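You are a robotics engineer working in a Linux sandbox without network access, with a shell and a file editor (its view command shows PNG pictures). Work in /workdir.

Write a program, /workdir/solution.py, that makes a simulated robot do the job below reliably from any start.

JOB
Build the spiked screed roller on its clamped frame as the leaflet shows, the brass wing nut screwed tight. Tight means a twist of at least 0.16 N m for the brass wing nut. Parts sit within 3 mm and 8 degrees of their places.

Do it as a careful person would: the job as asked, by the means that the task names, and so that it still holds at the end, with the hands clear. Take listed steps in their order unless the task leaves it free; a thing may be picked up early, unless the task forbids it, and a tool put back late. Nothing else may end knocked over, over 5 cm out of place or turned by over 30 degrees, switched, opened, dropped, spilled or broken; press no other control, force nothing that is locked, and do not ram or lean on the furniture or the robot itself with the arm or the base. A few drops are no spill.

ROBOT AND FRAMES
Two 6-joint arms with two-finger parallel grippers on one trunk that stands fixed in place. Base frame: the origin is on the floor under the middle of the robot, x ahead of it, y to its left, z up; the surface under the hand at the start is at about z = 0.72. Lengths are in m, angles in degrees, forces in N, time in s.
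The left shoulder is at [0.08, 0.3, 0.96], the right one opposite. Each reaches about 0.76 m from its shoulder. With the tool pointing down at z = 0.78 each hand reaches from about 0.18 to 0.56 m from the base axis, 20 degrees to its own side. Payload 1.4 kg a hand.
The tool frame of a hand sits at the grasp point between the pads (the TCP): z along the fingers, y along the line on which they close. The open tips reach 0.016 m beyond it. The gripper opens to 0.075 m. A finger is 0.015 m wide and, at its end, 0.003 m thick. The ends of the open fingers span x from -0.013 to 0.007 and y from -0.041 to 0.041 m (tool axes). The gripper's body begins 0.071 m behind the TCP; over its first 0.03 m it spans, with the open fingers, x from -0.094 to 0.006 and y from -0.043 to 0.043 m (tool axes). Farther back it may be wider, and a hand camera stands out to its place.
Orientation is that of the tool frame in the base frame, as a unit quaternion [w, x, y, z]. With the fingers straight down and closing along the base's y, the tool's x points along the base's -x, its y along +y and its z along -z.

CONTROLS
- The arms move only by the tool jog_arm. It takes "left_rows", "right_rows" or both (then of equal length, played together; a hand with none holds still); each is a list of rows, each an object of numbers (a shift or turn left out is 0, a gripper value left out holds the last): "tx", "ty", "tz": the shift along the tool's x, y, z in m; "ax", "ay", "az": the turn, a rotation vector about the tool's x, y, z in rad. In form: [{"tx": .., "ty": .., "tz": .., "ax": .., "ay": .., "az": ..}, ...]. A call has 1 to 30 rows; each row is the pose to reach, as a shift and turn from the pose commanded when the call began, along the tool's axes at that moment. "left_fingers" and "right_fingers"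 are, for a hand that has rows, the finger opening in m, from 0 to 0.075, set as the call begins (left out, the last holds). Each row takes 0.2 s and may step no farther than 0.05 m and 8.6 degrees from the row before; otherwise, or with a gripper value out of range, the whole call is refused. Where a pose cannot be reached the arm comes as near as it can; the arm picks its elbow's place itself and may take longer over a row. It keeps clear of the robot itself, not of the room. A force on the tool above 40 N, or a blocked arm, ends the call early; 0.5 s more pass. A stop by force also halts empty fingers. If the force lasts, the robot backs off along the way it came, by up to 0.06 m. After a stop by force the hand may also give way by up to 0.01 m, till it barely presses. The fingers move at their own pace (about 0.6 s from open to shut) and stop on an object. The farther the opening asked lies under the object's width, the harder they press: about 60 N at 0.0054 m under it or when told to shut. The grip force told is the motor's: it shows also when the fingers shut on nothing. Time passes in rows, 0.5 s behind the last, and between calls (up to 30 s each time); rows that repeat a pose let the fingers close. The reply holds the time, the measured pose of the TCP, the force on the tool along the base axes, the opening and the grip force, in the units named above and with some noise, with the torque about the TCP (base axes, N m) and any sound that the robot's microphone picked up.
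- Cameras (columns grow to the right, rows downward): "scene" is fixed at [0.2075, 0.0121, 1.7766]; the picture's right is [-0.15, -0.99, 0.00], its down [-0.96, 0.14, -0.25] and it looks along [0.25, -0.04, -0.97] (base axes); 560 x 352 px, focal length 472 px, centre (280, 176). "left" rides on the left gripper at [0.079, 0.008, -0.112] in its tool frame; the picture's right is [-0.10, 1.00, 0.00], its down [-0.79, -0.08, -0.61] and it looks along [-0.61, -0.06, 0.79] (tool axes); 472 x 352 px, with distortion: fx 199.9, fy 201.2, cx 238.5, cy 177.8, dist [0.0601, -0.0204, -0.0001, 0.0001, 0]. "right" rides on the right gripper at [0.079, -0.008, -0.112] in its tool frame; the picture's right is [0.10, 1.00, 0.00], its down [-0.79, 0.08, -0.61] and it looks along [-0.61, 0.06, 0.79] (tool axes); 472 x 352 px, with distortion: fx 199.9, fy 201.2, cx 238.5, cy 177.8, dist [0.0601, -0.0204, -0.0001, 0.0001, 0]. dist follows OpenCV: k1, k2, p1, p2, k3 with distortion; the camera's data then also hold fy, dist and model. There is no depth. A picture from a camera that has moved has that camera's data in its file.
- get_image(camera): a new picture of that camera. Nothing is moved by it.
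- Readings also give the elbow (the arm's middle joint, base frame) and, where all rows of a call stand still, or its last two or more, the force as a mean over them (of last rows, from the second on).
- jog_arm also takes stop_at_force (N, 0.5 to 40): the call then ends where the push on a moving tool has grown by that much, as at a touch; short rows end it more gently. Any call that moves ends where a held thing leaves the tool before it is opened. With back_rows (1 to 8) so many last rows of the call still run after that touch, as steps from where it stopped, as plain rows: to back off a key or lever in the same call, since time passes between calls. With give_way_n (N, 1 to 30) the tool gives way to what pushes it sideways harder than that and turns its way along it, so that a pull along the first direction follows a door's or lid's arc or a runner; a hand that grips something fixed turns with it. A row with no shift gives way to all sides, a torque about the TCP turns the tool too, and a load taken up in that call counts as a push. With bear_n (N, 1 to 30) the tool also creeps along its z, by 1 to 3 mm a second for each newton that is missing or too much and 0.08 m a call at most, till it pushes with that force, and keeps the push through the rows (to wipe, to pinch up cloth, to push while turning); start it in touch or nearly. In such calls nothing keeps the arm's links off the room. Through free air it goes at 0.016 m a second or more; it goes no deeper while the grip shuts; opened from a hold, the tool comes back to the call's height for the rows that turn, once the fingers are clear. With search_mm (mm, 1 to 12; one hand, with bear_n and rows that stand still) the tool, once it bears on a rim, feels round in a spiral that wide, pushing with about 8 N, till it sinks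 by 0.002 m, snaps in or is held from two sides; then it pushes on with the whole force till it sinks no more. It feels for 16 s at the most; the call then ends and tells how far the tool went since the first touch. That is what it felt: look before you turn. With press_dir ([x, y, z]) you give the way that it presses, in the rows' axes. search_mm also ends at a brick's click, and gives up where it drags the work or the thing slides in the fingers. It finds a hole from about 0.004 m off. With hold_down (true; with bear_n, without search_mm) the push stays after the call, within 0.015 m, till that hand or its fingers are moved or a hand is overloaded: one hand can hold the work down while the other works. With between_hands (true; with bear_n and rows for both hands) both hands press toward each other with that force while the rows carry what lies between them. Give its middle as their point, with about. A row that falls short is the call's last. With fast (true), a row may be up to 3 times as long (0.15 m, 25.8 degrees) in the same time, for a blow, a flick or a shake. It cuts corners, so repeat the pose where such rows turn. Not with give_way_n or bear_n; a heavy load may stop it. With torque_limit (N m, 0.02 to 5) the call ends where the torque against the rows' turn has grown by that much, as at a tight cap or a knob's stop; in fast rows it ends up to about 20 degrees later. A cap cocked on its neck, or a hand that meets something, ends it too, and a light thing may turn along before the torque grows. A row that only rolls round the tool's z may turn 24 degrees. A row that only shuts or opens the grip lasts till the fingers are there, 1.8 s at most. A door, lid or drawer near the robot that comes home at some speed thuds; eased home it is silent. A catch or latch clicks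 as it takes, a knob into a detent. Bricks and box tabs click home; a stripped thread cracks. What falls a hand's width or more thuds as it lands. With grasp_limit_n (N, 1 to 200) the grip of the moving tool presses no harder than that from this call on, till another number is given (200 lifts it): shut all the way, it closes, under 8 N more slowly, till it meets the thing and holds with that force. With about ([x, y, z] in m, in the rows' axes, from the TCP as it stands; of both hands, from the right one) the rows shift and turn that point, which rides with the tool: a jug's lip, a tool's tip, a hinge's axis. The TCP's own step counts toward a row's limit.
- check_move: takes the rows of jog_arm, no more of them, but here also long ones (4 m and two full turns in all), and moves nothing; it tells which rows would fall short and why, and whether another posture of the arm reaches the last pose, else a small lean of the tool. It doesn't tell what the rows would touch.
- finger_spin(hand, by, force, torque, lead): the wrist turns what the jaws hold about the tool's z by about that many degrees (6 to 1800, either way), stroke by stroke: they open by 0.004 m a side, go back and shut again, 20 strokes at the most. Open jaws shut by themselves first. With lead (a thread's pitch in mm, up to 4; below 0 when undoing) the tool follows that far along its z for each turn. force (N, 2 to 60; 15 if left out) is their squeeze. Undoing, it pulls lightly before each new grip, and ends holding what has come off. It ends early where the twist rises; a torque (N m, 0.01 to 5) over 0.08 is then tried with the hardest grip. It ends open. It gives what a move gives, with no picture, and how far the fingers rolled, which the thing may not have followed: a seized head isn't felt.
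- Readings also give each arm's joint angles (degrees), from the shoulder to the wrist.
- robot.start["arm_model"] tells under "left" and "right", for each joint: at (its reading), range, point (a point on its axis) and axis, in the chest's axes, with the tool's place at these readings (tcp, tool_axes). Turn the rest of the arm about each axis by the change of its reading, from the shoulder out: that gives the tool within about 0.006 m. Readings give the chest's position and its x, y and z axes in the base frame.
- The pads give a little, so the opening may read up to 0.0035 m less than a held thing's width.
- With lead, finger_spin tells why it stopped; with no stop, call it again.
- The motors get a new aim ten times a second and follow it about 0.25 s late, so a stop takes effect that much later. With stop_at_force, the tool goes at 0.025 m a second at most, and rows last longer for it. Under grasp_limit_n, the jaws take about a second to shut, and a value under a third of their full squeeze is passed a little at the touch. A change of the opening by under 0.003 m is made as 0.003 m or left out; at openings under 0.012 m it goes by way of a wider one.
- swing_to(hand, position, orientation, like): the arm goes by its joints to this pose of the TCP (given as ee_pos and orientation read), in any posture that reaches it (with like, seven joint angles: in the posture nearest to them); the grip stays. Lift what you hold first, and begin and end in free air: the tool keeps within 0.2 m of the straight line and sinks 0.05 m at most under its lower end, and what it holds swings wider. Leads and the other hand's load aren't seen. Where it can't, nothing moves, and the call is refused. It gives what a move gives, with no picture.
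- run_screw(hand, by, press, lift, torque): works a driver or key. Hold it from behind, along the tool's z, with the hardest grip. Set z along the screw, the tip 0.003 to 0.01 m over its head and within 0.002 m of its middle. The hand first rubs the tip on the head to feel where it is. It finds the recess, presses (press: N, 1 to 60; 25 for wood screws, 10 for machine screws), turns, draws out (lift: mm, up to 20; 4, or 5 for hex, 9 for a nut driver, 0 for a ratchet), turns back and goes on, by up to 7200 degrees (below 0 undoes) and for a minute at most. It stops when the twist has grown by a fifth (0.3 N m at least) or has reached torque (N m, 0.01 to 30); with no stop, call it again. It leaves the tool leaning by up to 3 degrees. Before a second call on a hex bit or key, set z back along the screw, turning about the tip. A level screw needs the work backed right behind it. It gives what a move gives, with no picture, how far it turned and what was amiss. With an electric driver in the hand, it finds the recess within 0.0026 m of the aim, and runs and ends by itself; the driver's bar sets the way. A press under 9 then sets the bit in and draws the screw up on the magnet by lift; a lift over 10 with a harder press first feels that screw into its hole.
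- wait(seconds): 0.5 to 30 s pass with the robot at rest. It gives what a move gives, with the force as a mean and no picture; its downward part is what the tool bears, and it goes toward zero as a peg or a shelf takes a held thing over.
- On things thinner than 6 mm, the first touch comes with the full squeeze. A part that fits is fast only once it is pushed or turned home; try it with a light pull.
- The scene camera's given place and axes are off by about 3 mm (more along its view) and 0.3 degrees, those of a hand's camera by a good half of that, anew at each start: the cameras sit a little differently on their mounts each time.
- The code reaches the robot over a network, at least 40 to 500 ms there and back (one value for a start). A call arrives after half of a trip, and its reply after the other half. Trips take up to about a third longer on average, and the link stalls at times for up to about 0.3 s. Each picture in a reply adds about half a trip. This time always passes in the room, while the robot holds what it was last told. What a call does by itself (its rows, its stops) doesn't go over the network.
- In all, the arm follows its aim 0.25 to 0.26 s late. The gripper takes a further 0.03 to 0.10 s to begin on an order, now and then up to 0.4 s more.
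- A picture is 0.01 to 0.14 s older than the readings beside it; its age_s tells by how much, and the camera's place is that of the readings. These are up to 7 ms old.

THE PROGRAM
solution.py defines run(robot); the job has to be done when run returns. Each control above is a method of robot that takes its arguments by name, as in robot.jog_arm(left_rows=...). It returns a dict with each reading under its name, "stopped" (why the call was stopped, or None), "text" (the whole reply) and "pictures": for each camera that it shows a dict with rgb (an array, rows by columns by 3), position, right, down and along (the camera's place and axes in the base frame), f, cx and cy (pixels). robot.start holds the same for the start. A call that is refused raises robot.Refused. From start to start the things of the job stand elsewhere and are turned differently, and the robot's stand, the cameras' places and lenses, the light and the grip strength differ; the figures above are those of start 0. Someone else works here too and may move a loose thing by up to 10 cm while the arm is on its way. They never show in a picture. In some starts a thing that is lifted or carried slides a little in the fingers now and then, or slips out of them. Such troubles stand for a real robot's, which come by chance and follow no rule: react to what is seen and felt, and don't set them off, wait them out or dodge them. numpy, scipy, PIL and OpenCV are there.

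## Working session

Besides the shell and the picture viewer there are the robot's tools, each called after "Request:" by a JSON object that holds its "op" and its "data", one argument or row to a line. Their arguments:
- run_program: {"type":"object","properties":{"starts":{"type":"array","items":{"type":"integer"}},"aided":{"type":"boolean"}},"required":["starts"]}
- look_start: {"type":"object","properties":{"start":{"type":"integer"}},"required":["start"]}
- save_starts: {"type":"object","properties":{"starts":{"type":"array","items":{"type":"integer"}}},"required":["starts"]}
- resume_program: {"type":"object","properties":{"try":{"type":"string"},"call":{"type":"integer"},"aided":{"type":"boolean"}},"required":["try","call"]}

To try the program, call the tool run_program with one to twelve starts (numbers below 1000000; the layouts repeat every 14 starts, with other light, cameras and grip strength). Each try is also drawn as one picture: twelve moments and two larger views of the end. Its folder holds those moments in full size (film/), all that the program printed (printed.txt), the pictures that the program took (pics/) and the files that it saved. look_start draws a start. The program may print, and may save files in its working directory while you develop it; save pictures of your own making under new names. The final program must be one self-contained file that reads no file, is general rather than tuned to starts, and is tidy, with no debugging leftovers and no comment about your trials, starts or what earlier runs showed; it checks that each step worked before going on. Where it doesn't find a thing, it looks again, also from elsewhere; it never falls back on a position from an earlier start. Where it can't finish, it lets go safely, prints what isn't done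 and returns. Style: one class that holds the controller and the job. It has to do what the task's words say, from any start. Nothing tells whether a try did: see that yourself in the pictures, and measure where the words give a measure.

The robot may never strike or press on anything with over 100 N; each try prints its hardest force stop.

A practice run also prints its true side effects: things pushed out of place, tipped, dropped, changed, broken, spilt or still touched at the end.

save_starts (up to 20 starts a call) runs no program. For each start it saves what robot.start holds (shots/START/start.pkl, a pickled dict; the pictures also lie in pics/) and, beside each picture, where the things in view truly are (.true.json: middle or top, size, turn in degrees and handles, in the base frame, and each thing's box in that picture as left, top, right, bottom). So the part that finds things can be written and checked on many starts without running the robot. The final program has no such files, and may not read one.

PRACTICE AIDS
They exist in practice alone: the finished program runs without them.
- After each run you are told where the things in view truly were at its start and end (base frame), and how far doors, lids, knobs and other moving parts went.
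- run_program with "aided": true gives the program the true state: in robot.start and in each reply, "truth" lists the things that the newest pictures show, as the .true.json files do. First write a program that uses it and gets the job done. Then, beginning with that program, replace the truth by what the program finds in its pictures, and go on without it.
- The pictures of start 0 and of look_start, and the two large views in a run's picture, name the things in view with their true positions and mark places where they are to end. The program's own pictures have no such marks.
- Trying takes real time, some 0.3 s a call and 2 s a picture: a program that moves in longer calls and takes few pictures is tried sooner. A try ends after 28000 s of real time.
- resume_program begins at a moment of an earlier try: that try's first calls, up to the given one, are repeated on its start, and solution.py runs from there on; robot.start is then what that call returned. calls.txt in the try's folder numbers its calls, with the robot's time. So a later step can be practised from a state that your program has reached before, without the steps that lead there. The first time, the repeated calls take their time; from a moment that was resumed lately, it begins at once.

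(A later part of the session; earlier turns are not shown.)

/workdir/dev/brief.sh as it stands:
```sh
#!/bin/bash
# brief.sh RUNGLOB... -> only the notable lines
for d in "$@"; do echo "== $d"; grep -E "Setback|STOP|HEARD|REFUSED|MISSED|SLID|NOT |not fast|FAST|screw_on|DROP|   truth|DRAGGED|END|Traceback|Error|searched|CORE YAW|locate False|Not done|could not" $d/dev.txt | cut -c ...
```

```bash
cd /workdir; tail -40 runs/057_start106/dev.txt | cut -c1-250; ls runs/057_start106; cat dev/hook.py
```

```text
[387 597s] held ['0.59'] change [-0.  -0.4  0.6] [-0. -0. -0.] vs truth [ 7.6  5.5 -0.4] tilt 0/0
[390 606s] sweep disc right [ 1.7  0.3 -7.8] yaw 10 off 1 tilt 45 axle 0.40 at 1.5
[395 616s] slid on *-17 t3.1,2.7 t3.1,-2.8 to 0.9016 of 0.9020 in 5 calls
[400 619s] SEATED disc [('0.34', array([-0.4,  2.2, -0.1]))] [(0.893, 'ring'), (0.908, 'disc')]
[400 619s] checkpoint 11 cpu 103
[403 624s] approach collar right fit yaw 10 tilt 35 cost 0.6 [ 515.5 -367.7  720. ]
[404 624s] locate True score 0.58/0.58 moved [1.3 1.  0. ] vs truth [5.6 5.6 0. ] tilt 0/0
[413 634s] picked close look 0.64 [ 0.  -0.2  0. ] widths [0.0167] lead [-0.4  0.1 -2.1]
[417 638s] held ['0.56'] change [ 0.  -0.5  0.2] [-0.  0. -0.] vs truth [4.8 5.9 0.4] tilt 0/0
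[421 647s] sweep collar right [-0.6 -0.9 -8.5] yaw 10 off 1 tilt 35 axle 0.46 at 2.1
[426 656s] slid on *-17 t0.6,1.9 t1.0,-3.6 to 0.9140 of 0.9140 in 5 calls
[431 660s] NOT SEATED collar [('0.27', array([-0.3,  1.6, -0.7]))] [(0.908, 'disc'), (0.919, 'llar')]
[434 662s] NOT SEATED collar [('0.23', array([-1.1,  1.2, -0.2]))] [(0.908, 'disc'), (0.919, 'llar')]
[437 665s] SEATED collar [('0.38', array([ 0.4,  1.1, -0.5]))] [(0.908, 'disc'), (0.919, 'llar')]
[437 665s] checkpoint 12 cpu 105
[440 674s] approach nut right drag yaw -17 tilt 40 cost 17.6 [ 563.4 -210.   728. ]
[441 674s] locate True score 0.57/0.58 moved [-0.8 -0.2  0. ] vs truth [ 1.1  6.7 -0. ] tilt 90/90 dyaw -0
[449 691s] DRAGGED nut [-100.3   58.1    0. ] tilt 50 slant -0.5 [[0.1, -0.1, 1.1], [-101.7, 56.1, -6.8]] [0.0, 0.0]
[452 695s] approach nut right raise yaw 6 tilt -5 cost 3.1 [ 462.3 -152.   728. ]
[453 695s] locate None score 0.01/0.01 moved [0. 0. 0.] vs truth [-94.3  72.3   1. ] tilt 90/120 dyaw -9
Setback: the nut is not where it was
[453 695s] checkpoint 12 cpu 111
Setback: there is no clear way to park the right hand
[455 697s] checkpoint 12 cpu 112
Setback: there is no clear way to park the right hand
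[457 700s] checkpoint 12 cpu 113
Setback: there is no clear way to park the right hand
[459 702s] checkpoint 12 cpu 113
Setback: there is no clear way to park the right hand
[461 705s] checkpoint 12 cpu 114
Setback: there is no clear way to park the right hand
[463 708s] checkpoint 12 cpu 115
Setback: there is no clear way to park the right hand
[465 711s] checkpoint 12 cpu 116
Setback: there is no clear way to park the right hand
[467 714s] checkpoint 12 cpu 117
Setback: there is no clear way to park the right hand
The hand could not be cleared away: there is no clear way to park the right hand
Not done: fitting the nut, tightening the nut
END built 12 tight False cpu 118
calls.txt
dev.txt
film
film.png
log.pkl
moves.pkl
pics
printed.txt
solution.py
state_107.pkl
state_140.pkl
state_167.pkl
state_198.pkl
state_229.pkl
state_259.pkl
state_286.pkl
state_314.pkl
state_346.pkl
state_372.pkl
state_400.pkl
state_437.pkl
state_453.pkl
state_455.pkl
state_457.pkl
state_459.pkl
state_461.pkl
state_463.pkl
state_465.pkl
state_467.pkl
state_76.pkl


# ======== development only
import pickle, time, zlib, sys, os, traceback
np.set_printoptions(precision=1, suppress=True, linewidth=200)
NAME = dict(ring='spike ring', disc='end disc', collar='steel collar', core='six-sided core', nut='brass wing nut')
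import builtins
DEVLOG = None
def print(*a, **k):
    global DEVLOG
    DEVLOG = DEVLOG or open('dev.txt', 'w')
    k['flush'] = True; builtins.print(*a, file=DEVLOG, **k)
class Spy:
    def __init__(s, robot):
        s.r = robot; s.start = robot.start; s.Refused = robot.Refused; s.truth = robot.start.get('truth'); s.log = []; s.n = 0; s.last = robot.start; s.pics = 0; s.moves = []
    def __getattr__(s, name):
        def call(**k):
            s.n += 1
            try: r = getattr(s.r, name)(**k)
            except s.Refused as e: print('  REFUSED', s.n, name, e); raise
            if name == 'get_image':
                s.truth = r.get('truth'); s.pics += 1
            elif 'time_s' in r and name != 'check_move': s.last = r
            if name == 'check_move' and 'every row is in reach' not in r['text']: print('  CHECK', s.n, r['text'][:200])
            if r.get('stopped'): print('  STOP', s.n, name, r['stopped'])
            if r.get('heard'): print('  HEARD', s.n, r['heard'])
            return r
        return call
def pack(view):
    d = {k: v for k, v in vars(view).items() if k in ('camera','read','p','R','opening','focal','middle','lens','q')}
    d['png'] = cv2.imencode('.png', view.rgb)[1]
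    return d
_fit = fit
FITS = []
def fit(views, shape, p, R, ways, *a, **k):
    r = _fit(views, shape, p, R, ways, *a, **k); FITS.append((p, R, r)); return r
class Dev(RollerBuilder):
    def say(s, *a): print('[%d %.0fs]' % (s.robot.n, s.robot.last['time_s']), *a, flush=True)
    def look(s, camera):
        v = RollerBuilder.look(s, camera); d = pack(v); d['truth'] = s.robot.truth; d['n'] = s.robot.n; d['tag'] = sys._getframe(1).f_code.co_name
        d['held'] = s.held and dict(vars(s.held)); d['built'] = list(s.built); d['key_yaw'] = s.key_yaw; d['gripped'] = s.held and dict(vars(s.gripped))
        if camera in HANDS: d['tool'] = s.pose(camera)
        if s.frame is not None: d['frame'] = vars(s.frame)
        s.robot.log.append(d); s.last_view = d; return v
    def follow(s, hand, poses, step=0.03, **o):
        r = RollerBuilder.follow(s, hand, poses, step, **o)
        if r: s.robot.moves.append((s.robot.n, hand, s.command[hand], s.read_pose(hand), s.reading[hand + '_ft_force'], s.reading[hand + '_moment'], s.reading[hand + '_joint angles']))
        return r
    def true(s, kind, near):
        T = [t for t in s.robot.truth or [] if t['name'].endswith(NAME[kind])]
        return min(T, key=lambda t: length(np.array(t['centre']) - near)) if T else None
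    def versus(s, thing, R):
        t = s.true(thing.kind, middle_of(thing))
        if not t: return ''
        A = spin(2, tool_yaw(R)); per = dict(ring=60, core=60, nut=180).get(thing.kind)
        return 'vs truth %s tilt %.0f/%s' % ((middle_of(thing) - t['centre']) @ A * 1000, np.arccos(min(thing.R[2, 2], 1)) / DEG, t.get('tilt')) + (' dyaw %.0f' % wrap(bearing(thing.R[:, 0]) / DEG - t.get('yaw', 0), per) if per else '')
    def approach(s, things):
        g = RollerBuilder.approach(s, things); s.say('approach', g.thing.kind, g.hand, g.use, 'yaw %.0f tilt %.0f cost %.1f' % (tool_yaw(g.R) / DEG, tool_tilt(g.R) / DEG, g.cost), g.thing.p * 1000); return g
    def locate(s, g):
        thing = g.thing; p = thing.p; FITS.clear(); r = None
        try: r = RollerBuilder.locate(s, g); return r
        finally: s.say('locate', r, 'score %.2f/%.2f moved' % (FITS[0][2].score, max(f[2].score for f in FITS)), (thing.p - p) @ spin(2, tool_yaw(s.aim[s.hand][1])) * 1000, s.versus(thing, s.aim[s.hand][1]))
    def pick_up(s, g):
        FITS.clear(); r = None; s.widths = []
        try: r = RollerBuilder.pick_up(s, g); return r
        finally: s.say('picked' if r else 'MISSED', 'close look %.2f' % FITS[0][2].score, (FITS[0][2].p - FITS[0][0]) @ spin(2, tool_yaw(g.R)) * 1000, 'widths', s.widths, 'lead', s.lead[g.hand] * 1000)
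    def measure_held(s, view):
        h = s.gripped; FITS.clear(); r = None
        try: r = RollerBuilder.measure_held(s, view); return r
        finally:
            p, R = s.pose(s.hand); A = spin(2, tool_yaw(R))
            s.say('held' if r else 'SLID', ['%.2f' % f[2].score for f in FITS], 'change', (R @ (s.held.p - h.p)) @ A * 1000, turn_vector(s.held.R @ h.R.T) @ R.T @ A / DEG, s.versus(in_room(s.held, p, R), R))
    def sight_axle(s, view):
        a = RollerBuilder.sight_axle(s, view); A = spin(2, tool_yaw(s.aim[s.hand][1])); s.axle_note = 'axle %.2f at %.1f' % (FITS[-1][2].score, (a - s.frame.p) @ A[:, 1] * 1000); return a
    def sight_core(s, view, axle):
        k = s.key_yaw; RollerBuilder.sight_core(s, view, axle); t = s.true('core', axle)
        if k != s.key_yaw: s.say('CORE YAW changed by %.0f' % (wrap(s.key_yaw - k, 60 * DEG) / DEG), t and wrap(s.key_yaw / DEG - t['yaw'], 60))
    def rel(s): return (s.foot() - s.mouth) @ spin(2, tool_yaw(s.aim[s.hand][1])) * 1000
    def sweep(s, mouth, R):
        s.mouth = mouth; RollerBuilder.sweep(s, mouth, R); s.rocks = []
        s.say('sweep', s.held.kind, s.hand, s.rel(), 'yaw %.0f off %.0f tilt %.0f' % (tool_yaw(R) / DEG, wrap(tool_yaw(R) - bearing(mouth - SHOULDER[s.hand])) / DEG, tool_tilt(R) / DEG), s.axle_note)
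    def rock(s, R, pushes, down):
        f = RollerBuilder.rock(s, R, pushes, down); s.rocks.append(('*%.0f' % s.rel()[2]) if len(pushes) > 1 else 't%.1f,%.1f' % tuple(s.rel()[:2])); return f
    def slide_on(s, mouth, plan):
        n = s.robot.n; r = RollerBuilder.slide_on(s, mouth, plan); s.say('slid on' if r else 'NOT ON', *s.rocks, 'to %.4f of %.4f in %d calls' % (s.foot()[2], plan.lowest, s.robot.n - n)); return r
    def add(s, kind):
        RollerBuilder.add(s, kind); s.checkpoint()
    def search(s):
        RollerBuilder.search(s); s.say('searched', [(t.kind, (t.p[:2] * 1000).round().tolist(), '%.2f' % t.likeness) for t in s.loose])
    def rake(s, start, R):
        n = len(s.robot.moves); RollerBuilder.rake(s, start, R); A = spin(2, tool_yaw(R)); out = []
        for m in s.robot.moves[n:][-23:]:
            p, Q = s.as_true(s.hand, *m[3]); out.append('%.1f,%.1f,%.1f' % tuple((p + Q @ s.held.p - start) @ A * 1000))
        s.say('rake', ' | '.join(out))
    def drag(s, g):
        p = g.thing.p; RollerBuilder.drag(s, g); s.say('DRAGGED', g.thing.kind, g.onward * 1000, 'tilt %.0f slant %.1f' % (np.arccos(-g.R[2, 2]) / DEG, g.R[2, 1]), [((s.as_true(s.hand, *m[3])[0] - g.p) * 1000).round(1).tolist() for m in s.robot.moves[-3:-1]], s.widths[-2:])
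    def screw_on(s, tip):
        s.mouth = tip; a = s.rel(); n = len(s.robot.moves); R = s.aim[s.hand][1]; r = RollerBuilder.screw_on(s, tip)
        s.say('screw_on', r, 'raked to', a, 'then', s.rel(), [float((m[3][0][2] * 1000).round(1)) for m in s.robot.moves[n - 1:]], 'off %.0f tilt %.0f' % (wrap(tool_yaw(R) - bearing(tip - SHOULDER[s.hand])) / DEG, tool_tilt(R) / DEG), s.axle_note); return r
    def sight_nut(s):
        FITS.clear(); p, y = RollerBuilder.sight_nut(s); t = s.true('nut', p); sc = sorted((round(f[2].score, 2), round(wrap(bearing(f[2].R[:, 0]) - y, np.pi) / DEG)) for f in FITS)
        s.say('sight_nut', (p - at_height(s.frame.p, t['centre'][2] - .0105)) * 1000 if t else '', t and wrap(y / DEG - t['yaw'], 180), 'vs key %.0f' % (wrap(y - s.key_yaw, np.pi) / DEG), sc[-1], [x for x in sc if abs(x[1]) > 15][-1]); return p, y
    def holds_fast(s, foot, tilt, yaw, idle):
        m = s.reading[s.hand + '_moment'][2]; r = RollerBuilder.holds_fast(s, foot, tilt, yaw, idle)
        s.say('FAST' if r else 'not fast', 'idle %.2f before %.2f now %.2f turned %.1f w %.4f foot %.4f' % (idle, m, s.reading[s.hand + '_moment'][2], wrap(yaw - tool_yaw(s.pose(s.hand)[1])) / DEG, s.opening(s.hand), foot[2])); return r
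    def get_bearings(s):
        RollerBuilder.get_bearings(s); s.checkpoint(); print('frame', s.frame.p * 1000, [(t.kind[:2], round(float(t.likeness), 2)) for t in s.loose])
    def traced(s, f):
        try: f(s)
        except (RuntimeError, s.robot.Refused): raise
        except Exception: print(traceback.format_exc()); raise
    def recover(s):
        s.checkpoint(); s.traced(RollerBuilder.recover)
    def step(s): s.traced(RollerBuilder.step)
    def shows_seated(s, view, kind, level):
        FITS.clear(); r = RollerBuilder.shows_seated(s, view, kind, level)
        s.say('SEATED' if r else 'NOT SEATED', kind, [('%.2f' % f[2].score, (f[2].p - f[0]) * 1000) for f in FITS], sorted([(t['centre'][2], t['name'][-4:]) for t in s.robot.truth or [] if apart(t['centre'], s.frame.p) < .012])[-2:]); return r
    def set_down(s, *a):
        RollerBuilder.set_down(s, *a); t = s.loose[-1]; s.say('set down', t.kind, t.p * 1000, 'upright' if upright(t) else 'lying')
    def grip(s, hand, opening, force=FULL_GRIP):
        before = s.reading[hand + '_moment'][2], tool_yaw(s.pose(hand)[1]) / DEG, s.opening(hand)
        w = RollerBuilder.grip(s, hand, opening, force); s.widths = getattr(s, 'widths', [])[-3:] + [w]
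        if 'nut' in s.built and os.path.exists('/tmp/verbose'): s.say('  grip %.3f: before Mz %.2f yaw %.0f w %.4f, after Mz %.2f w %.4f' % (opening, *before, s.reading[hand + '_moment'][2], w))
        return w
    def checkpoint(s):
        pickle.dump({k: v for k, v in vars(s).items() if k not in ('robot', 'reading', 'last_view')}, open('state_%d.pkl' % s.robot.n, 'wb'))
        s.say('checkpoint', len(s.built), 'cpu %.0f' % time.process_time())
    def restore(s, path):
        vars(s).update(pickle.load(open(path, 'rb'))); s.felt_on = vars(s).get('felt_on', False); s.robot.n = int(path.split('_')[-1][:-4])
        s.bare_spots = spots_among(s.frame, [Record(p=p) for p in s.bare_spots])
    def dump(s): pickle.dump(s.robot.log, open('log.pkl', 'wb')); pickle.dump(s.robot.moves, open('moves.pkl', 'wb'))
```

```bash
cd /workdir; W=200 dev/brief.sh runs/057_start102 | head -120; for s in 99 100 101 105; do W=160 dev/brief.sh runs/057_start$s; done
```

```text
== runs/057_start102
Setback: the core is not where it was
[131 165s] NOT SEATED core [('0.02', array([-0.1, -0.2,  0.2]))] [(0.768, 'disc')]
[134 167s] NOT SEATED core [('-0.02', array([-0. ,  1.4, -3.4]))] [(0.768, 'disc')]
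[137 170s] NOT SEATED core [('0.31', array([-4.9, -3. , -0.2]))] [(0.768, 'disc')]
[220 242s] searched [('ring', [668.0, 283.0], '4.04'), ('ring', [547.0, 266.0], '3.59'), ('ring', [415.0, 389.0], '3.59'), ('ring', [450.0, 266.0], '3.17'), ('ring', [383.0, 147.0], '3.14'), ('ring', 
[304 414s] locate False score 0.49/0.49 moved [9.9 0.3 0. ] vs truth [13.4  1.7  0. ] tilt 0/0 dyaw -3
[313 423s] MISSED close look 0.02 [ 0.   0.2 -0. ] widths [0.07] lead [0. 0. 0.]
Setback: the ring is not where it was
[321 430s] NOT SEATED ring [] [(0.782, 'ring'), (0.838, 'core')]
[324 432s] NOT SEATED ring [] [(0.782, 'ring'), (0.838, 'core')]
[327 435s] NOT SEATED ring [] [(0.782, 'ring'), (0.838, 'core')]
[330 437s] NOT SEATED ring [] [(0.782, 'ring'), (0.838, 'core')]
[333 439s] NOT SEATED ring [] [(0.782, 'ring'), (0.838, 'core')]
[419 515s] searched [('ring', [668.0, 281.0], '3.78'), ('ring', [417.0, 388.0], '3.75'), ('ring', [382.0, 147.0], '3.61'), ('ring', [666.0, 134.0], '2.89'), ('ring', [322.0, 323.0], '2.31'), ('ring', 
[423 541s] locate False score 0.49/0.49 moved [ 8.3 -1.6  0. ] vs truth [14.5 -1.6  0. ] tilt 0/0 dyaw -3
  STOP 432 jog_arm stopped in row 1 (left hand): the force on the tool passed its limit at 42 N (the readings are from after the stop); the commanded pose is now the measured one
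[432 550s] MISSED close look 0.46 [0.  0.1 3. ] widths [] lead [  1.2  -0.3 -15.6]
Setback: a move was stopped: stopped in row 1 (left hand): the force on the tool passed its limit at 42 N (the readings are from after the stop); the commanded pose is now the measured one
[437 556s] NOT SEATED ring [] [(0.782, 'ring'), (0.838, 'core')]
[440 558s] NOT SEATED ring [] [(0.782, 'ring'), (0.838, 'core')]
[443 560s] NOT SEATED ring [] [(0.782, 'ring'), (0.838, 'core')]
[446 562s] NOT SEATED ring [] [(0.782, 'ring'), (0.838, 'core')]
[449 564s] NOT SEATED ring [] [(0.782, 'ring'), (0.838, 'core')]
[538 642s] searched [('ring', [668.0, 281.0], '3.90'), ('ring', [383.0, 148.0], '3.58'), ('ring', [418.0, 391.0], '3.57'), ('ring', [667.0, 137.0], '2.96'), ('ring', [382.0, 256.0], '2.69'), ('ring', 
[562 712s] NOT ON *27 *28 *27 to 0.9292 of 0.8358 in 3 calls
[568 717s] SLID ['0.21', '0.65'] change [2.2 0.6 0.1] [ 0.  10.3 -0.2] vs truth [-10.3   0.5   0.3] tilt 10/12 dyaw -2
Setback: the ring has slid in the fingers
[580 771s] locate False score 0.47/0.47 moved [-3.9  6.8  0. ] vs truth [-0.3  4.7  0. ] tilt 0/0 dyaw -2
[605 819s] NOT ON *0 *-0 *0 to 0.9021 of 0.8437 in 3 calls
[616 852s] NOT ON *-0 *0 *-0 to 0.9017 of 0.8438 in 3 calls
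[627 883s] NOT ON *27 *27 *27 to 0.9287 of 0.8437 in 3 calls
[633 888s] SLID ['0.18', '0.62'] change [-0.5  1.   1.4] [ 0.  15.  -0.3] vs truth [-8.2  0.9 -1.5] tilt 15/11 dyaw -3
Setback: the ring has slid in the fingers
  STOP 661 jog_arm stopped in row 17 (right hand): the held thing left the tool; the commanded pose is now the measured one
  HEARD 661 thud
Setback: a move was stopped: stopped in row 17 (right hand): the held thing left the tool; the commanded pose is now the measured one
  STOP 665 jog_arm stopped in row 4 (right hand): the force on the tool passed its limit at 42 N (the readings are from after the stop); the commanded pose is now the measured one
Setback: a move was stopped: stopped in row 4 (right hand): the force on the tool passed its limit at 42 N (the readings are from after the stop); the commanded pose is now the measured one
  STOP 669 jog_arm stopped in row 5 (right hand): the held thing left the tool; the commanded pose is now the measured one
Setback: a move was stopped: stopped in row 5 (right hand): the held thing left the tool; the commanded pose is now the measured one
[675 1058s] NOT SEATED ring [] [(0.782, 'ring'), (0.838, 'core')]
[678 1060s] NOT SEATED ring [] [(0.782, 'ring'), (0.838, 'core')]
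[681 1063s] NOT SEATED ring [] [(0.782, 'ring'), (0.838, 'core')]
[684 1065s] NOT SEATED ring [] [(0.782, 'ring'), (0.838, 'core')]
[687 1066s] NOT SEATED ring [] [(0.782, 'ring'), (0.838, 'core')]
[776 1146s] searched [('ring', [383.0, 147.0], '4.12'), ('ring', [668.0, 282.0], '3.65'), ('ring', [515.0, 181.0], '3.58'), ('ring', [331.0, 16.0], '3.26'), ('ring', [417.0, 391.0], '3.02'), ('ring', 
[794 1197s] CORE YAW changed by 22 -0.217833517273327
  STOP 822 jog_arm stopped in row 1 (left hand): the force on the tool passed its limit at 44 N (the readings are from after the stop); the commanded pose is now the measured one
[822 1236s] MISSED close look 0.45 [-0.  -0.8  2.8] widths [] lead [ -0.7  -2.  -14.5]
Setback: a move was stopped: stopped in row 1 (left hand): the force on the tool passed its limit at 44 N (the readings are from after the stop); the commanded pose is now the measured one
[827 1240s] NOT SEATED ring [] [(0.798, 'ring'), (0.838, 'core')]
[830 1242s] NOT SEATED ring [] [(0.798, 'ring'), (0.838, 'core')]
[833 1245s] NOT SEATED ring [] [(0.798, 'ring'), (0.838, 'core')]
[836 1247s] NOT SEATED ring [] [(0.798, 'ring'), (0.838, 'core')]
[839 1248s] NOT SEATED ring [] [(0.798, 'ring'), (0.838, 'core')]
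[919 1318s] searched [('ring', [668.0, 282.0], '3.55'), ('ring', [383.0, 147.0], '3.42'), ('ring', [417.0, 390.0], '3.19'), ('ring', [666.0, 136.0], '2.93'), ('ring', [514.0, 180.0], '2.71'), ('ring',
  STOP 930 jog_arm stopped in row 1 (left hand): the force on the tool passed its limit at 41 N (the readings are from after the stop); the commanded pose is now the measured one
[930 1347s] MISSED close look 0.48 [0.  0.4 2.7] widths [] lead [  0.2  -0.2 -13.5]
Setback: a move was stopped: stopped in row 1 (left hand): the force on the tool passed its limit at 41 N (the readings are from after the stop); the commanded pose is now the measured one
[935 1351s] NOT SEATED ring [] [(0.798, 'ring'), (0.838, 'core')]
[938 1353s] NOT SEATED ring [] [(0.798, 'ring'), (0.838, 'core')]
[941 1355s] NOT SEATED ring [] [(0.798, 'ring'), (0.838, 'core')]
[944 1357s] NOT SEATED ring [] [(0.798, 'ring'), (0.838, 'core')]
[947 1359s] NOT SEATED ring [] [(0.798, 'ring'), (0.838, 'core')]
[1036 1437s] searched [('ring', [668.0, 281.0], '4.05'), ('ring', [382.0, 148.0], '4.02'), ('ring', [515.0, 180.0], '3.70'), ('ring', [417.0, 390.0], '3.26'), ('ring', [666.0, 136.0], '2.70'), ('ring'
[1075 1514s] locate False score 0.49/0.49 moved [ 8.1 -0.7  0. ] vs truth [6.2 1.9 0. ] tilt 0/0 dyaw -2
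  STOP 1086 jog_arm stopped in row 1 (left hand): the force on the tool passed its limit at 45 N (the readings are from after the stop); the commanded pose is now the measured one
[1086 1523s] MISSED close look 0.45 [ 0.  -0.4  2.3] widths [] lead [  1.6  -1.3 -13. ]
Setback: a move was stopped: stopped in row 1 (left hand): the force on the tool passed its limit at 45 N (the readings are from after the stop); the commanded pose is now the measured one
[1091 1528s] NOT SEATED ring [] [(0.814, 'ring'), (0.838, 'core')]
[1094 1530s] NOT SEATED ring [] [(0.814, 'ring'), (0.838, 'core')]
[1097 1532s] NOT SEATED ring [] [(0.814, 'ring'), (0.838, 'core')]
[1100 1534s] NOT SEATED ring [] [(0.814, 'ring'), (0.838, 'core')]
[1103 1536s] NOT SEATED ring [] [(0.814, 'ring'), (0.838, 'core')]
[1186 1609s] searched [('ring', [382.0, 146.0], '3.74'), ('ring', [515.0, 181.0], '3.65'), ('ring', [417.0, 388.0], '3.34'), ('ring', [323.0, 327.0], '2.44'), ('ring', [666.0, 137.0], '2.39'), ('disc'
[1199 1636s] MISSED close look 0.22 [0.  4.6 2. ] widths [0.0707] lead [0. 0. 0.]
  STOP 1207 jog_arm stopped in row 1 (left hand): the force on the tool passed its limit at 45 N (the readings are from after the stop); the commanded pose is now the measured one
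[1207 1644s] MISSED close look 0.45 [0.  1.2 4.2] widths [] lead [-1.5  0.3 -9.7]
Setback: a move was stopped: stopped in row 1 (left hand): the force on the tool passed its limit at 45 N (the readings are from after the stop); the commanded pose is now the measured one
[1212 1650s] NOT SEATED ring [] [(0.814, 'ring'), (0.838, 'core')]
[1215 1652s] NOT SEATED ring [] [(0.814, 'ring'), (0.838, 'core')]
[1218 1655s] NOT SEATED ring [] [(0.814, 'ring'), (0.838, 'core')]
[1221 1657s] NOT SEATED ring [] [(0.814, 'ring'), (0.838, 'core')]
[1224 1658s] NOT SEATED ring [] [(0.814, 'ring'), (0.838, 'core')]
[1313 1736s] searched [('ring', [514.0, 180.0], '3.93'), ('ring', [418.0, 390.0], '3.57'), ('ring', [666.0, 135.0], '3.29'), ('ring', [383.0, 148.0], '2.78'), ('ring', [323.0, 327.0], '2.23'), ('disc'
[1326 1764s] MISSED close look 0.18 [ 0.  -3.8  0.4] widths [0.0707] lead [0. 0. 0.]
  STOP 1336 jog_arm stopped in row 1 (left hand): the force on the tool passed its limit at 42 N (the readings are from after the stop); the commanded pose is now the measured one
[1336 1774s] MISSED close look 0.50 [0.  0.7 3.3] widths [] lead [ -0.9  -0.8 -16. ]
Setback: a move was stopped: stopped in row 1 (left hand): the force on the tool passed its limit at 42 N (the readings are from after the stop); the commanded pose is now the measured one
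[1341 1780s] NOT SEATED ring [] [(0.814, 'ring'), (0.838, 'core')]
[1344 1782s] NOT SEATED ring [] [(0.814, 'ring'), (0.838, 'core')]
[1347 1785s] NOT SEATED ring [] [(0.814, 'ring'), (0.838, 'core')]
[1350 1787s] NOT SEATED ring [] [(0.814, 'ring'), (0.838, 'core')]
[1353 1788s] NOT SEATED ring [] [(0.814, 'ring'), (0.838, 'core')]
[1433 1858s] searched [('ring', [515.0, 180.0], '3.68'), ('ring', [415.0, 389.0], '3.45'), ('ring', [382.0, 147.0], '3.41'), ('ring', [667.0, 136.0], '2.87'), ('ring', [320.0, 321.0], '2.19'), ('nut',
[1437 1893s] locate False score 0.28/0.28 moved [ 8.1 -1.2  0. ] vs truth [12.9  2.4  0. ] tilt 0/0 dyaw -13
[1450 1935s] MISSED close look 0.46 [-0.  3.  4.] widths [0.0711] lead [0. 0. 0.]
  STOP 1459 jog_arm stopped in row 1 (left hand): the force on the tool passed its limit at 47 N (the readings are from after the stop); the commanded pose is now the measured one
[1459 1972s] MISSED close look 0.44 [-0.   0.9  2.8] widths [] lead [  1.5   0.1 -16. ]
Setback: a move was stopped: stopped in row 1 (left hand): the force on the tool passed its limit at 47 N (the readings are from after the stop); the commanded pose is now the measured one
[1464 1978s] NOT SEATED ring [] [(0.814, 'ring'), (0.838, 'core')]
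[1467 1980s] NOT SEATED ring [] [(0.814, 'ring'), (0.838, 'core')]
[1470 1982s] NOT SEATED ring [] [(0.814, 'ring'), (0.838, 'core')]
[1473 1984s] NOT SEATED ring [] [(0.814, 'ring'), (0.838, 'core')]
[1476 1986s] NOT SEATED ring [] [(0.814, 'ring'), (0.838, 'core')]
[1565 2064s] searched [('ring', [383.0, 146.0], '4.10'), ('ring', [514.0, 180.0], '3.94'), ('ring', [418.0, 390.0], '3.59'), ('ring', [666.0, 136.0], '3.24'), ('ring', [322.0, 323.0], '2.71'), ('disc'
  STOP 1576 jog_arm stopped in row 1 (left hand): the force on the tool passed its limit at 44 N (the readings are from after the stop); the commanded pose is now the measured one
[1576 2106s] MISSED close look 0.48 [-0.   1.1  2.5] widths [] lead [  5.1  -0.6 -12.9]
Setback: a move was stopped: stopped in row 1 (left hand): the force on the tool passed its limit at 44 N (the readings are from after the stop); the commanded pose is now the measured one
[1581 2111s] NOT SEATED ring [] [(0.814, 'ring'), (0.838, 'core')]
[1584 2112s] NOT SEATED ring [] [(0.814, 'ring'), (0.838, 'core')]
[1587 2115s] NOT SEATED ring [] [(0.814, 'ring'), (0.838, 'core')]
[1590 2117s] NOT SEATED ring [] [(0.814, 'ring'), (0.838, 'core')]
[1593 2119s] NOT SEATED ring [] [(0.814, 'ring'), (0.838, 'core')]
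[1670 2187s] searched [('ring', [383.0, 149.0], '4.52'), ('ring', [515.0, 181.0], '4.15'), ('ring', [416.0, 388.0], '3.53'), ('ring', [667.0, 136.0], '3.30'), ('ring', [320.0, 323.0], '2.13'), ('disc'
[1674 2222s] locate False score 0.30/0.30 moved [8.5 2.2 0. ] vs truth [5.7 5.6 0. ] tilt 0/0 dyaw 28
  STOP 1681 jog_arm stopped in row 3 (left hand): the force on the tool passed its limit at 40 N (the readings are from after the stop); the commanded pose is now the measured one
[1681 2257s] MISSED close look 0.39 [-0.  -0.5  2.8] widths [] lead [ 1.1 -1.1  0.4]
Setback: a move was stopped: stopped in row 3 (left hand): the force on the tool passed its limit at 40 N (the readings are from after the stop); the commanded pose is now the measured one
== runs/057_start99
[506 815s] screw_on True raked to [-0.   1.1 -3. ] then [ 0.8 -1.9 -3.3] [961.1, 959.5, 960.8, 960.0] off 20 tilt 29 axle 0.25 at 1.4
  STOP 569 jog_arm stopped in row 15 (right hand): the torque grew by the amount asked; the commanded pose is now the measured one
[571 1023s] FAST idle -0.02 before 0.24 now 0.83 turned 0.4 w 0.0139 foot 0.9267
END built 13 tight True cpu 111
== runs/057_start100
[213 303s] MISSED close look 0.03 [0.  2.  0.9] widths [0.0703] lead [0. 0. 0.]
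[216 306s] locate False score 0.02/0.35 moved [ 29.5 -76.1   0. ] vs truth [ 1.1 -1.   0. ] tilt 0/0 dyaw 0
[451 614s] NOT SEATED collar [('0.16', array([ 0.9, -1. , -1.4]))] [(0.908, 'disc'), (0.919, 'llar')]
[454 616s] NOT SEATED collar [('0.08', array([-0.4,  0.1, -1.6]))] [(0.908, 'disc'), (0.919, 'llar')]
[457 619s] NOT SEATED collar [('0.30', array([ 0.1, -0.5, -1.8]))] [(0.908, 'disc'), (0.919, 'llar')]
[460 621s] NOT SEATED collar [('0.27', array([ 1.4, -1.4, -0. ]))] [(0.908, 'disc'), (0.919, 'llar')]
[501 665s] locate False score 0.52/0.52 moved [ 1.8 -3.6  0. ] vs truth [ 0.4  1.5 -0. ] tilt 90/90 dyaw 10
  STOP 512 jog_arm stopped in row 2 (right hand): the held thing left the tool; the commanded pose is now the measured one
[514 679s] MISSED close look 0.42 [0.2 0.5 0. ] widths [0.0106, 0.0528] lead [0. 0. 0.]
[517 681s] locate False score 0.10/0.49 moved [-4.6 -0.4 -8. ] vs truth [0.6 3.5 0.5] tilt 0/0 dyaw -0
[561 742s] screw_on True raked to [-0.5  2.9 -4.1] then [-1.4 -0.7 -3. ] [965.5, 964.0, 966.7, 965.4] off 19 tilt 39 axle 0.36 at 0.3
  STOP 692 jog_arm stopped in row 14 (right hand): the torque grew by the amount asked; the commanded pose is now the measured one
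[694 1045s] FAST idle 0.04 before 0.24 now 0.67 turned 0.2 w 0.0141 foot 0.9247
END built 13 tight True cpu 111
== runs/057_start101
[446 706s] NOT SEATED collar [('0.13', array([-0.6,  0.9, -2.2]))] [(0.908, 'disc'), (0.919, 'llar')]
[449 709s] NOT SEATED collar [('0.24', array([-1.2,  0.6, -7.2]))] [(0.908, 'disc'), (0.919, 'llar')]
[481 755s] locate False score 0.56/0.56 moved [-0.7 -0.8  0. ] vs truth [ 2.8 -3.8 -0.5] tilt 93/90 dyaw 12
[504 791s] locate False score 0.26/0.61 moved [0.2 1.1 0. ] vs truth [3.4 2.7 0.5] tilt 0/0 dyaw 1
[549 856s] screw_on True raked to [-0.9  1.6 -3.6] then [-2.9  1.8 -3.3] [959.0, 960.4, 961.8, 961.6] off 20 tilt 39 axle 0.26 at 0.1
  STOP 670 jog_arm stopped in row 14 (left hand): the torque grew by the amount asked; the commanded pose is now the measured one
[672 1162s] FAST idle -0.03 before 0.20 now 0.75 turned 0.4 w 0.0140 foot 0.9245
END built 13 tight True cpu 110
== runs/057_start105
[134 173s] SLID ['0.03', '0.61'] change [ 6.3  0.4 -8.6] [0.  0.  0.8] vs truth [ 4.5  1.1 -2.6] tilt 1/1 dyaw 1
[140 185s] NOT ON t-13.8,25.8 t-19.4,-6.9 to 0.9148 of 0.7740 in 2 calls
[145 189s] SLID ['-0.00', '0.51'] change [ 6.   0.5 -8.5] [0.  0.3 0.3] vs truth [ 5.1  1.1 -2.3] tilt 1/1 dyaw 0
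[151 201s] NOT ON t-14.6,24.5 t-21.1,-8.5 to 0.9207 of 0.7740 in 2 calls
[156 205s] SLID ['0.03', '0.53'] change [ 6.3  0.5 -8.6] [ 0.  -0.   0.4] vs truth [ 4.7  1.  -2.4] tilt 0/1 dyaw 1
[422 617s] DRAGGED disc [ -2.2 -49.4   0. ] tilt 50 slant 0.5 [[-0.1, 0.4, -1.4], [-5.3, -48.1, -5.2]] [0.0, 0.0]
[426 621s] locate False score 0.08/0.49 moved [21. 44.  0.] vs truth [-1.3  4.9  0. ] tilt 0/0
[439 644s] DRAGGED disc [ -2.4 -47.6   0. ] tilt 50 slant 0.5 [[1.2, -0.8, -2.0], [-6.1, -47.2, -8.5]] [0.0, 0.0]
[443 648s] locate False score 0.08/0.49 moved [19.7 46.3  0. ] vs truth [-1.6  3.5  0. ] tilt 0/0
[452 660s] MISSED close look 0.66 [ 0.   1.8 -1.5] widths [0.0, 0.0521] lead [0. 0. 0.]
[455 661s] locate False score 0.70/0.70 moved [18.   0.9  0. ] vs truth [-0.4  1.   0. ] tilt 0/0
[466 686s] DRAGGED disc [ 32.3 -62.3   0. ] tilt 50 slant 0.8 [[0.4, -0.7, -3.0], [29.2, -61.2, -7.3]] [0.0, 0.0]
[470 691s] locate False score 0.15/0.52 moved [-11.1  65.6   0. ] vs truth [-1.2  3.8  0. ] tilt 0/0
[480 714s] DRAGGED disc [ 13.4 -83.2   0. ] tilt 50 slant 0.8 [[0.1, -0.6, -3.1], [10.9, -82.9, -7.1]] [0.0, 0.0]
[484 718s] locate False score 0.02/0.52 moved [-28.4  79.7   0. ] vs truth [-2.   2.5  0. ] tilt 0/0
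[495 740s] DRAGGED disc [ 12.5 -40.8   0. ] tilt 50 slant 0.8 [[0.0, -0.5, -3.2], [9.0, -38.4, -8.1]] [0.0, 0.0]
[499 744s] locate False score 0.07/0.67 moved [21.4 34.9  0. ] vs truth [0.8 5.1 0. ] tilt 0/0
[512 770s] DRAGGED disc [ 13.4 -60.4   0. ] tilt 50 slant 0.8 [[-0.8, -0.0, -3.1], [8.0, -58.5, -9.6]] [0.0, 0.0]
[516 774s] locate False score 0.05/0.50 moved [-3.6 60.1  0. ] vs truth [-1.2  2.9  0. ] tilt 0/0
Setback: the disc cannot be taken in a useful way
[521 780s] NOT SEATED disc [('0.08', array([ 0.1, -0.2,  0.1]))] [(0.877, 'ring'), (0.893, 'ring')]
[524 782s] NOT SEATED disc [('0.08', array([-0. ,  0. , -0.8]))] [(0.877, 'ring'), (0.893, 'ring')]
[527 785s] NOT SEATED disc [('0.06', array([-0.1,  1.1, -0.3]))] [(0.877, 'ring'), (0.893, 'ring')]
[530 787s] NOT SEATED disc [('0.02', array([ 0.3, -0.5,  0.9]))] [(0.877, 'ring'), (0.893, 'ring')]
[533 789s] NOT SEATED disc [('0.07', array([ 0.3, -0.8,  0.9]))] [(0.877, 'ring'), (0.893, 'ring')]
[616 866s] searched [('disc', [634.0, -69.0], '1.28'), ('nut', [429.0, -210.0], '3.95'), ('collar', [596.0, -141.0], '4.17')]
[628 899s] DRAGGED disc [  -7.5 -119.8    0. ] tilt 50 slant 0.5 [[-0.8, 0.9, -2.0], [-12.9, -118.3, -10.1]] [0.0, 0.0]
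[632 911s] locate False score 0.01/0.67 moved [103.4  29.4   0. ] vs truth [-0.1  2.9  0. ] tilt 0/0
[642 932s] DRAGGED disc [ 12.7 -67.9   0. ] tilt 35 slant 0.4 [[-1.6, 0.2, -3.2], [10.5, -63.6, -1.3]] [0.0, 0.0]
[646 942s] locate False score 0.51/0.51 moved [-2.6 11.8  0. ] vs truth [-1.2  4.   0. ] tilt 0/0
[733 1061s] locate False score 0.57/0.59 moved [-5.2  3.5  0. ] vs truth [1.3 0.7 0.5] tilt 0/0 dyaw 2
[776 1120s] screw_on True raked to [-2.6  1.3 -3.2] then [-2.  -0.8 -3.2] [964.3, 962.5, 963.5, 963.0] off 17 tilt 34 axle 0.31 at 0.7
  STOP 836 jog_arm stopped in row 15 (right hand): the torque grew by the amount asked; the commanded pose is now the measured one
[838 1317s] FAST idle -0.03 before 0.15 now 0.88 turned 0.2 w 0.0140 foot 0.9245
END built 13 tight True cpu 156
```

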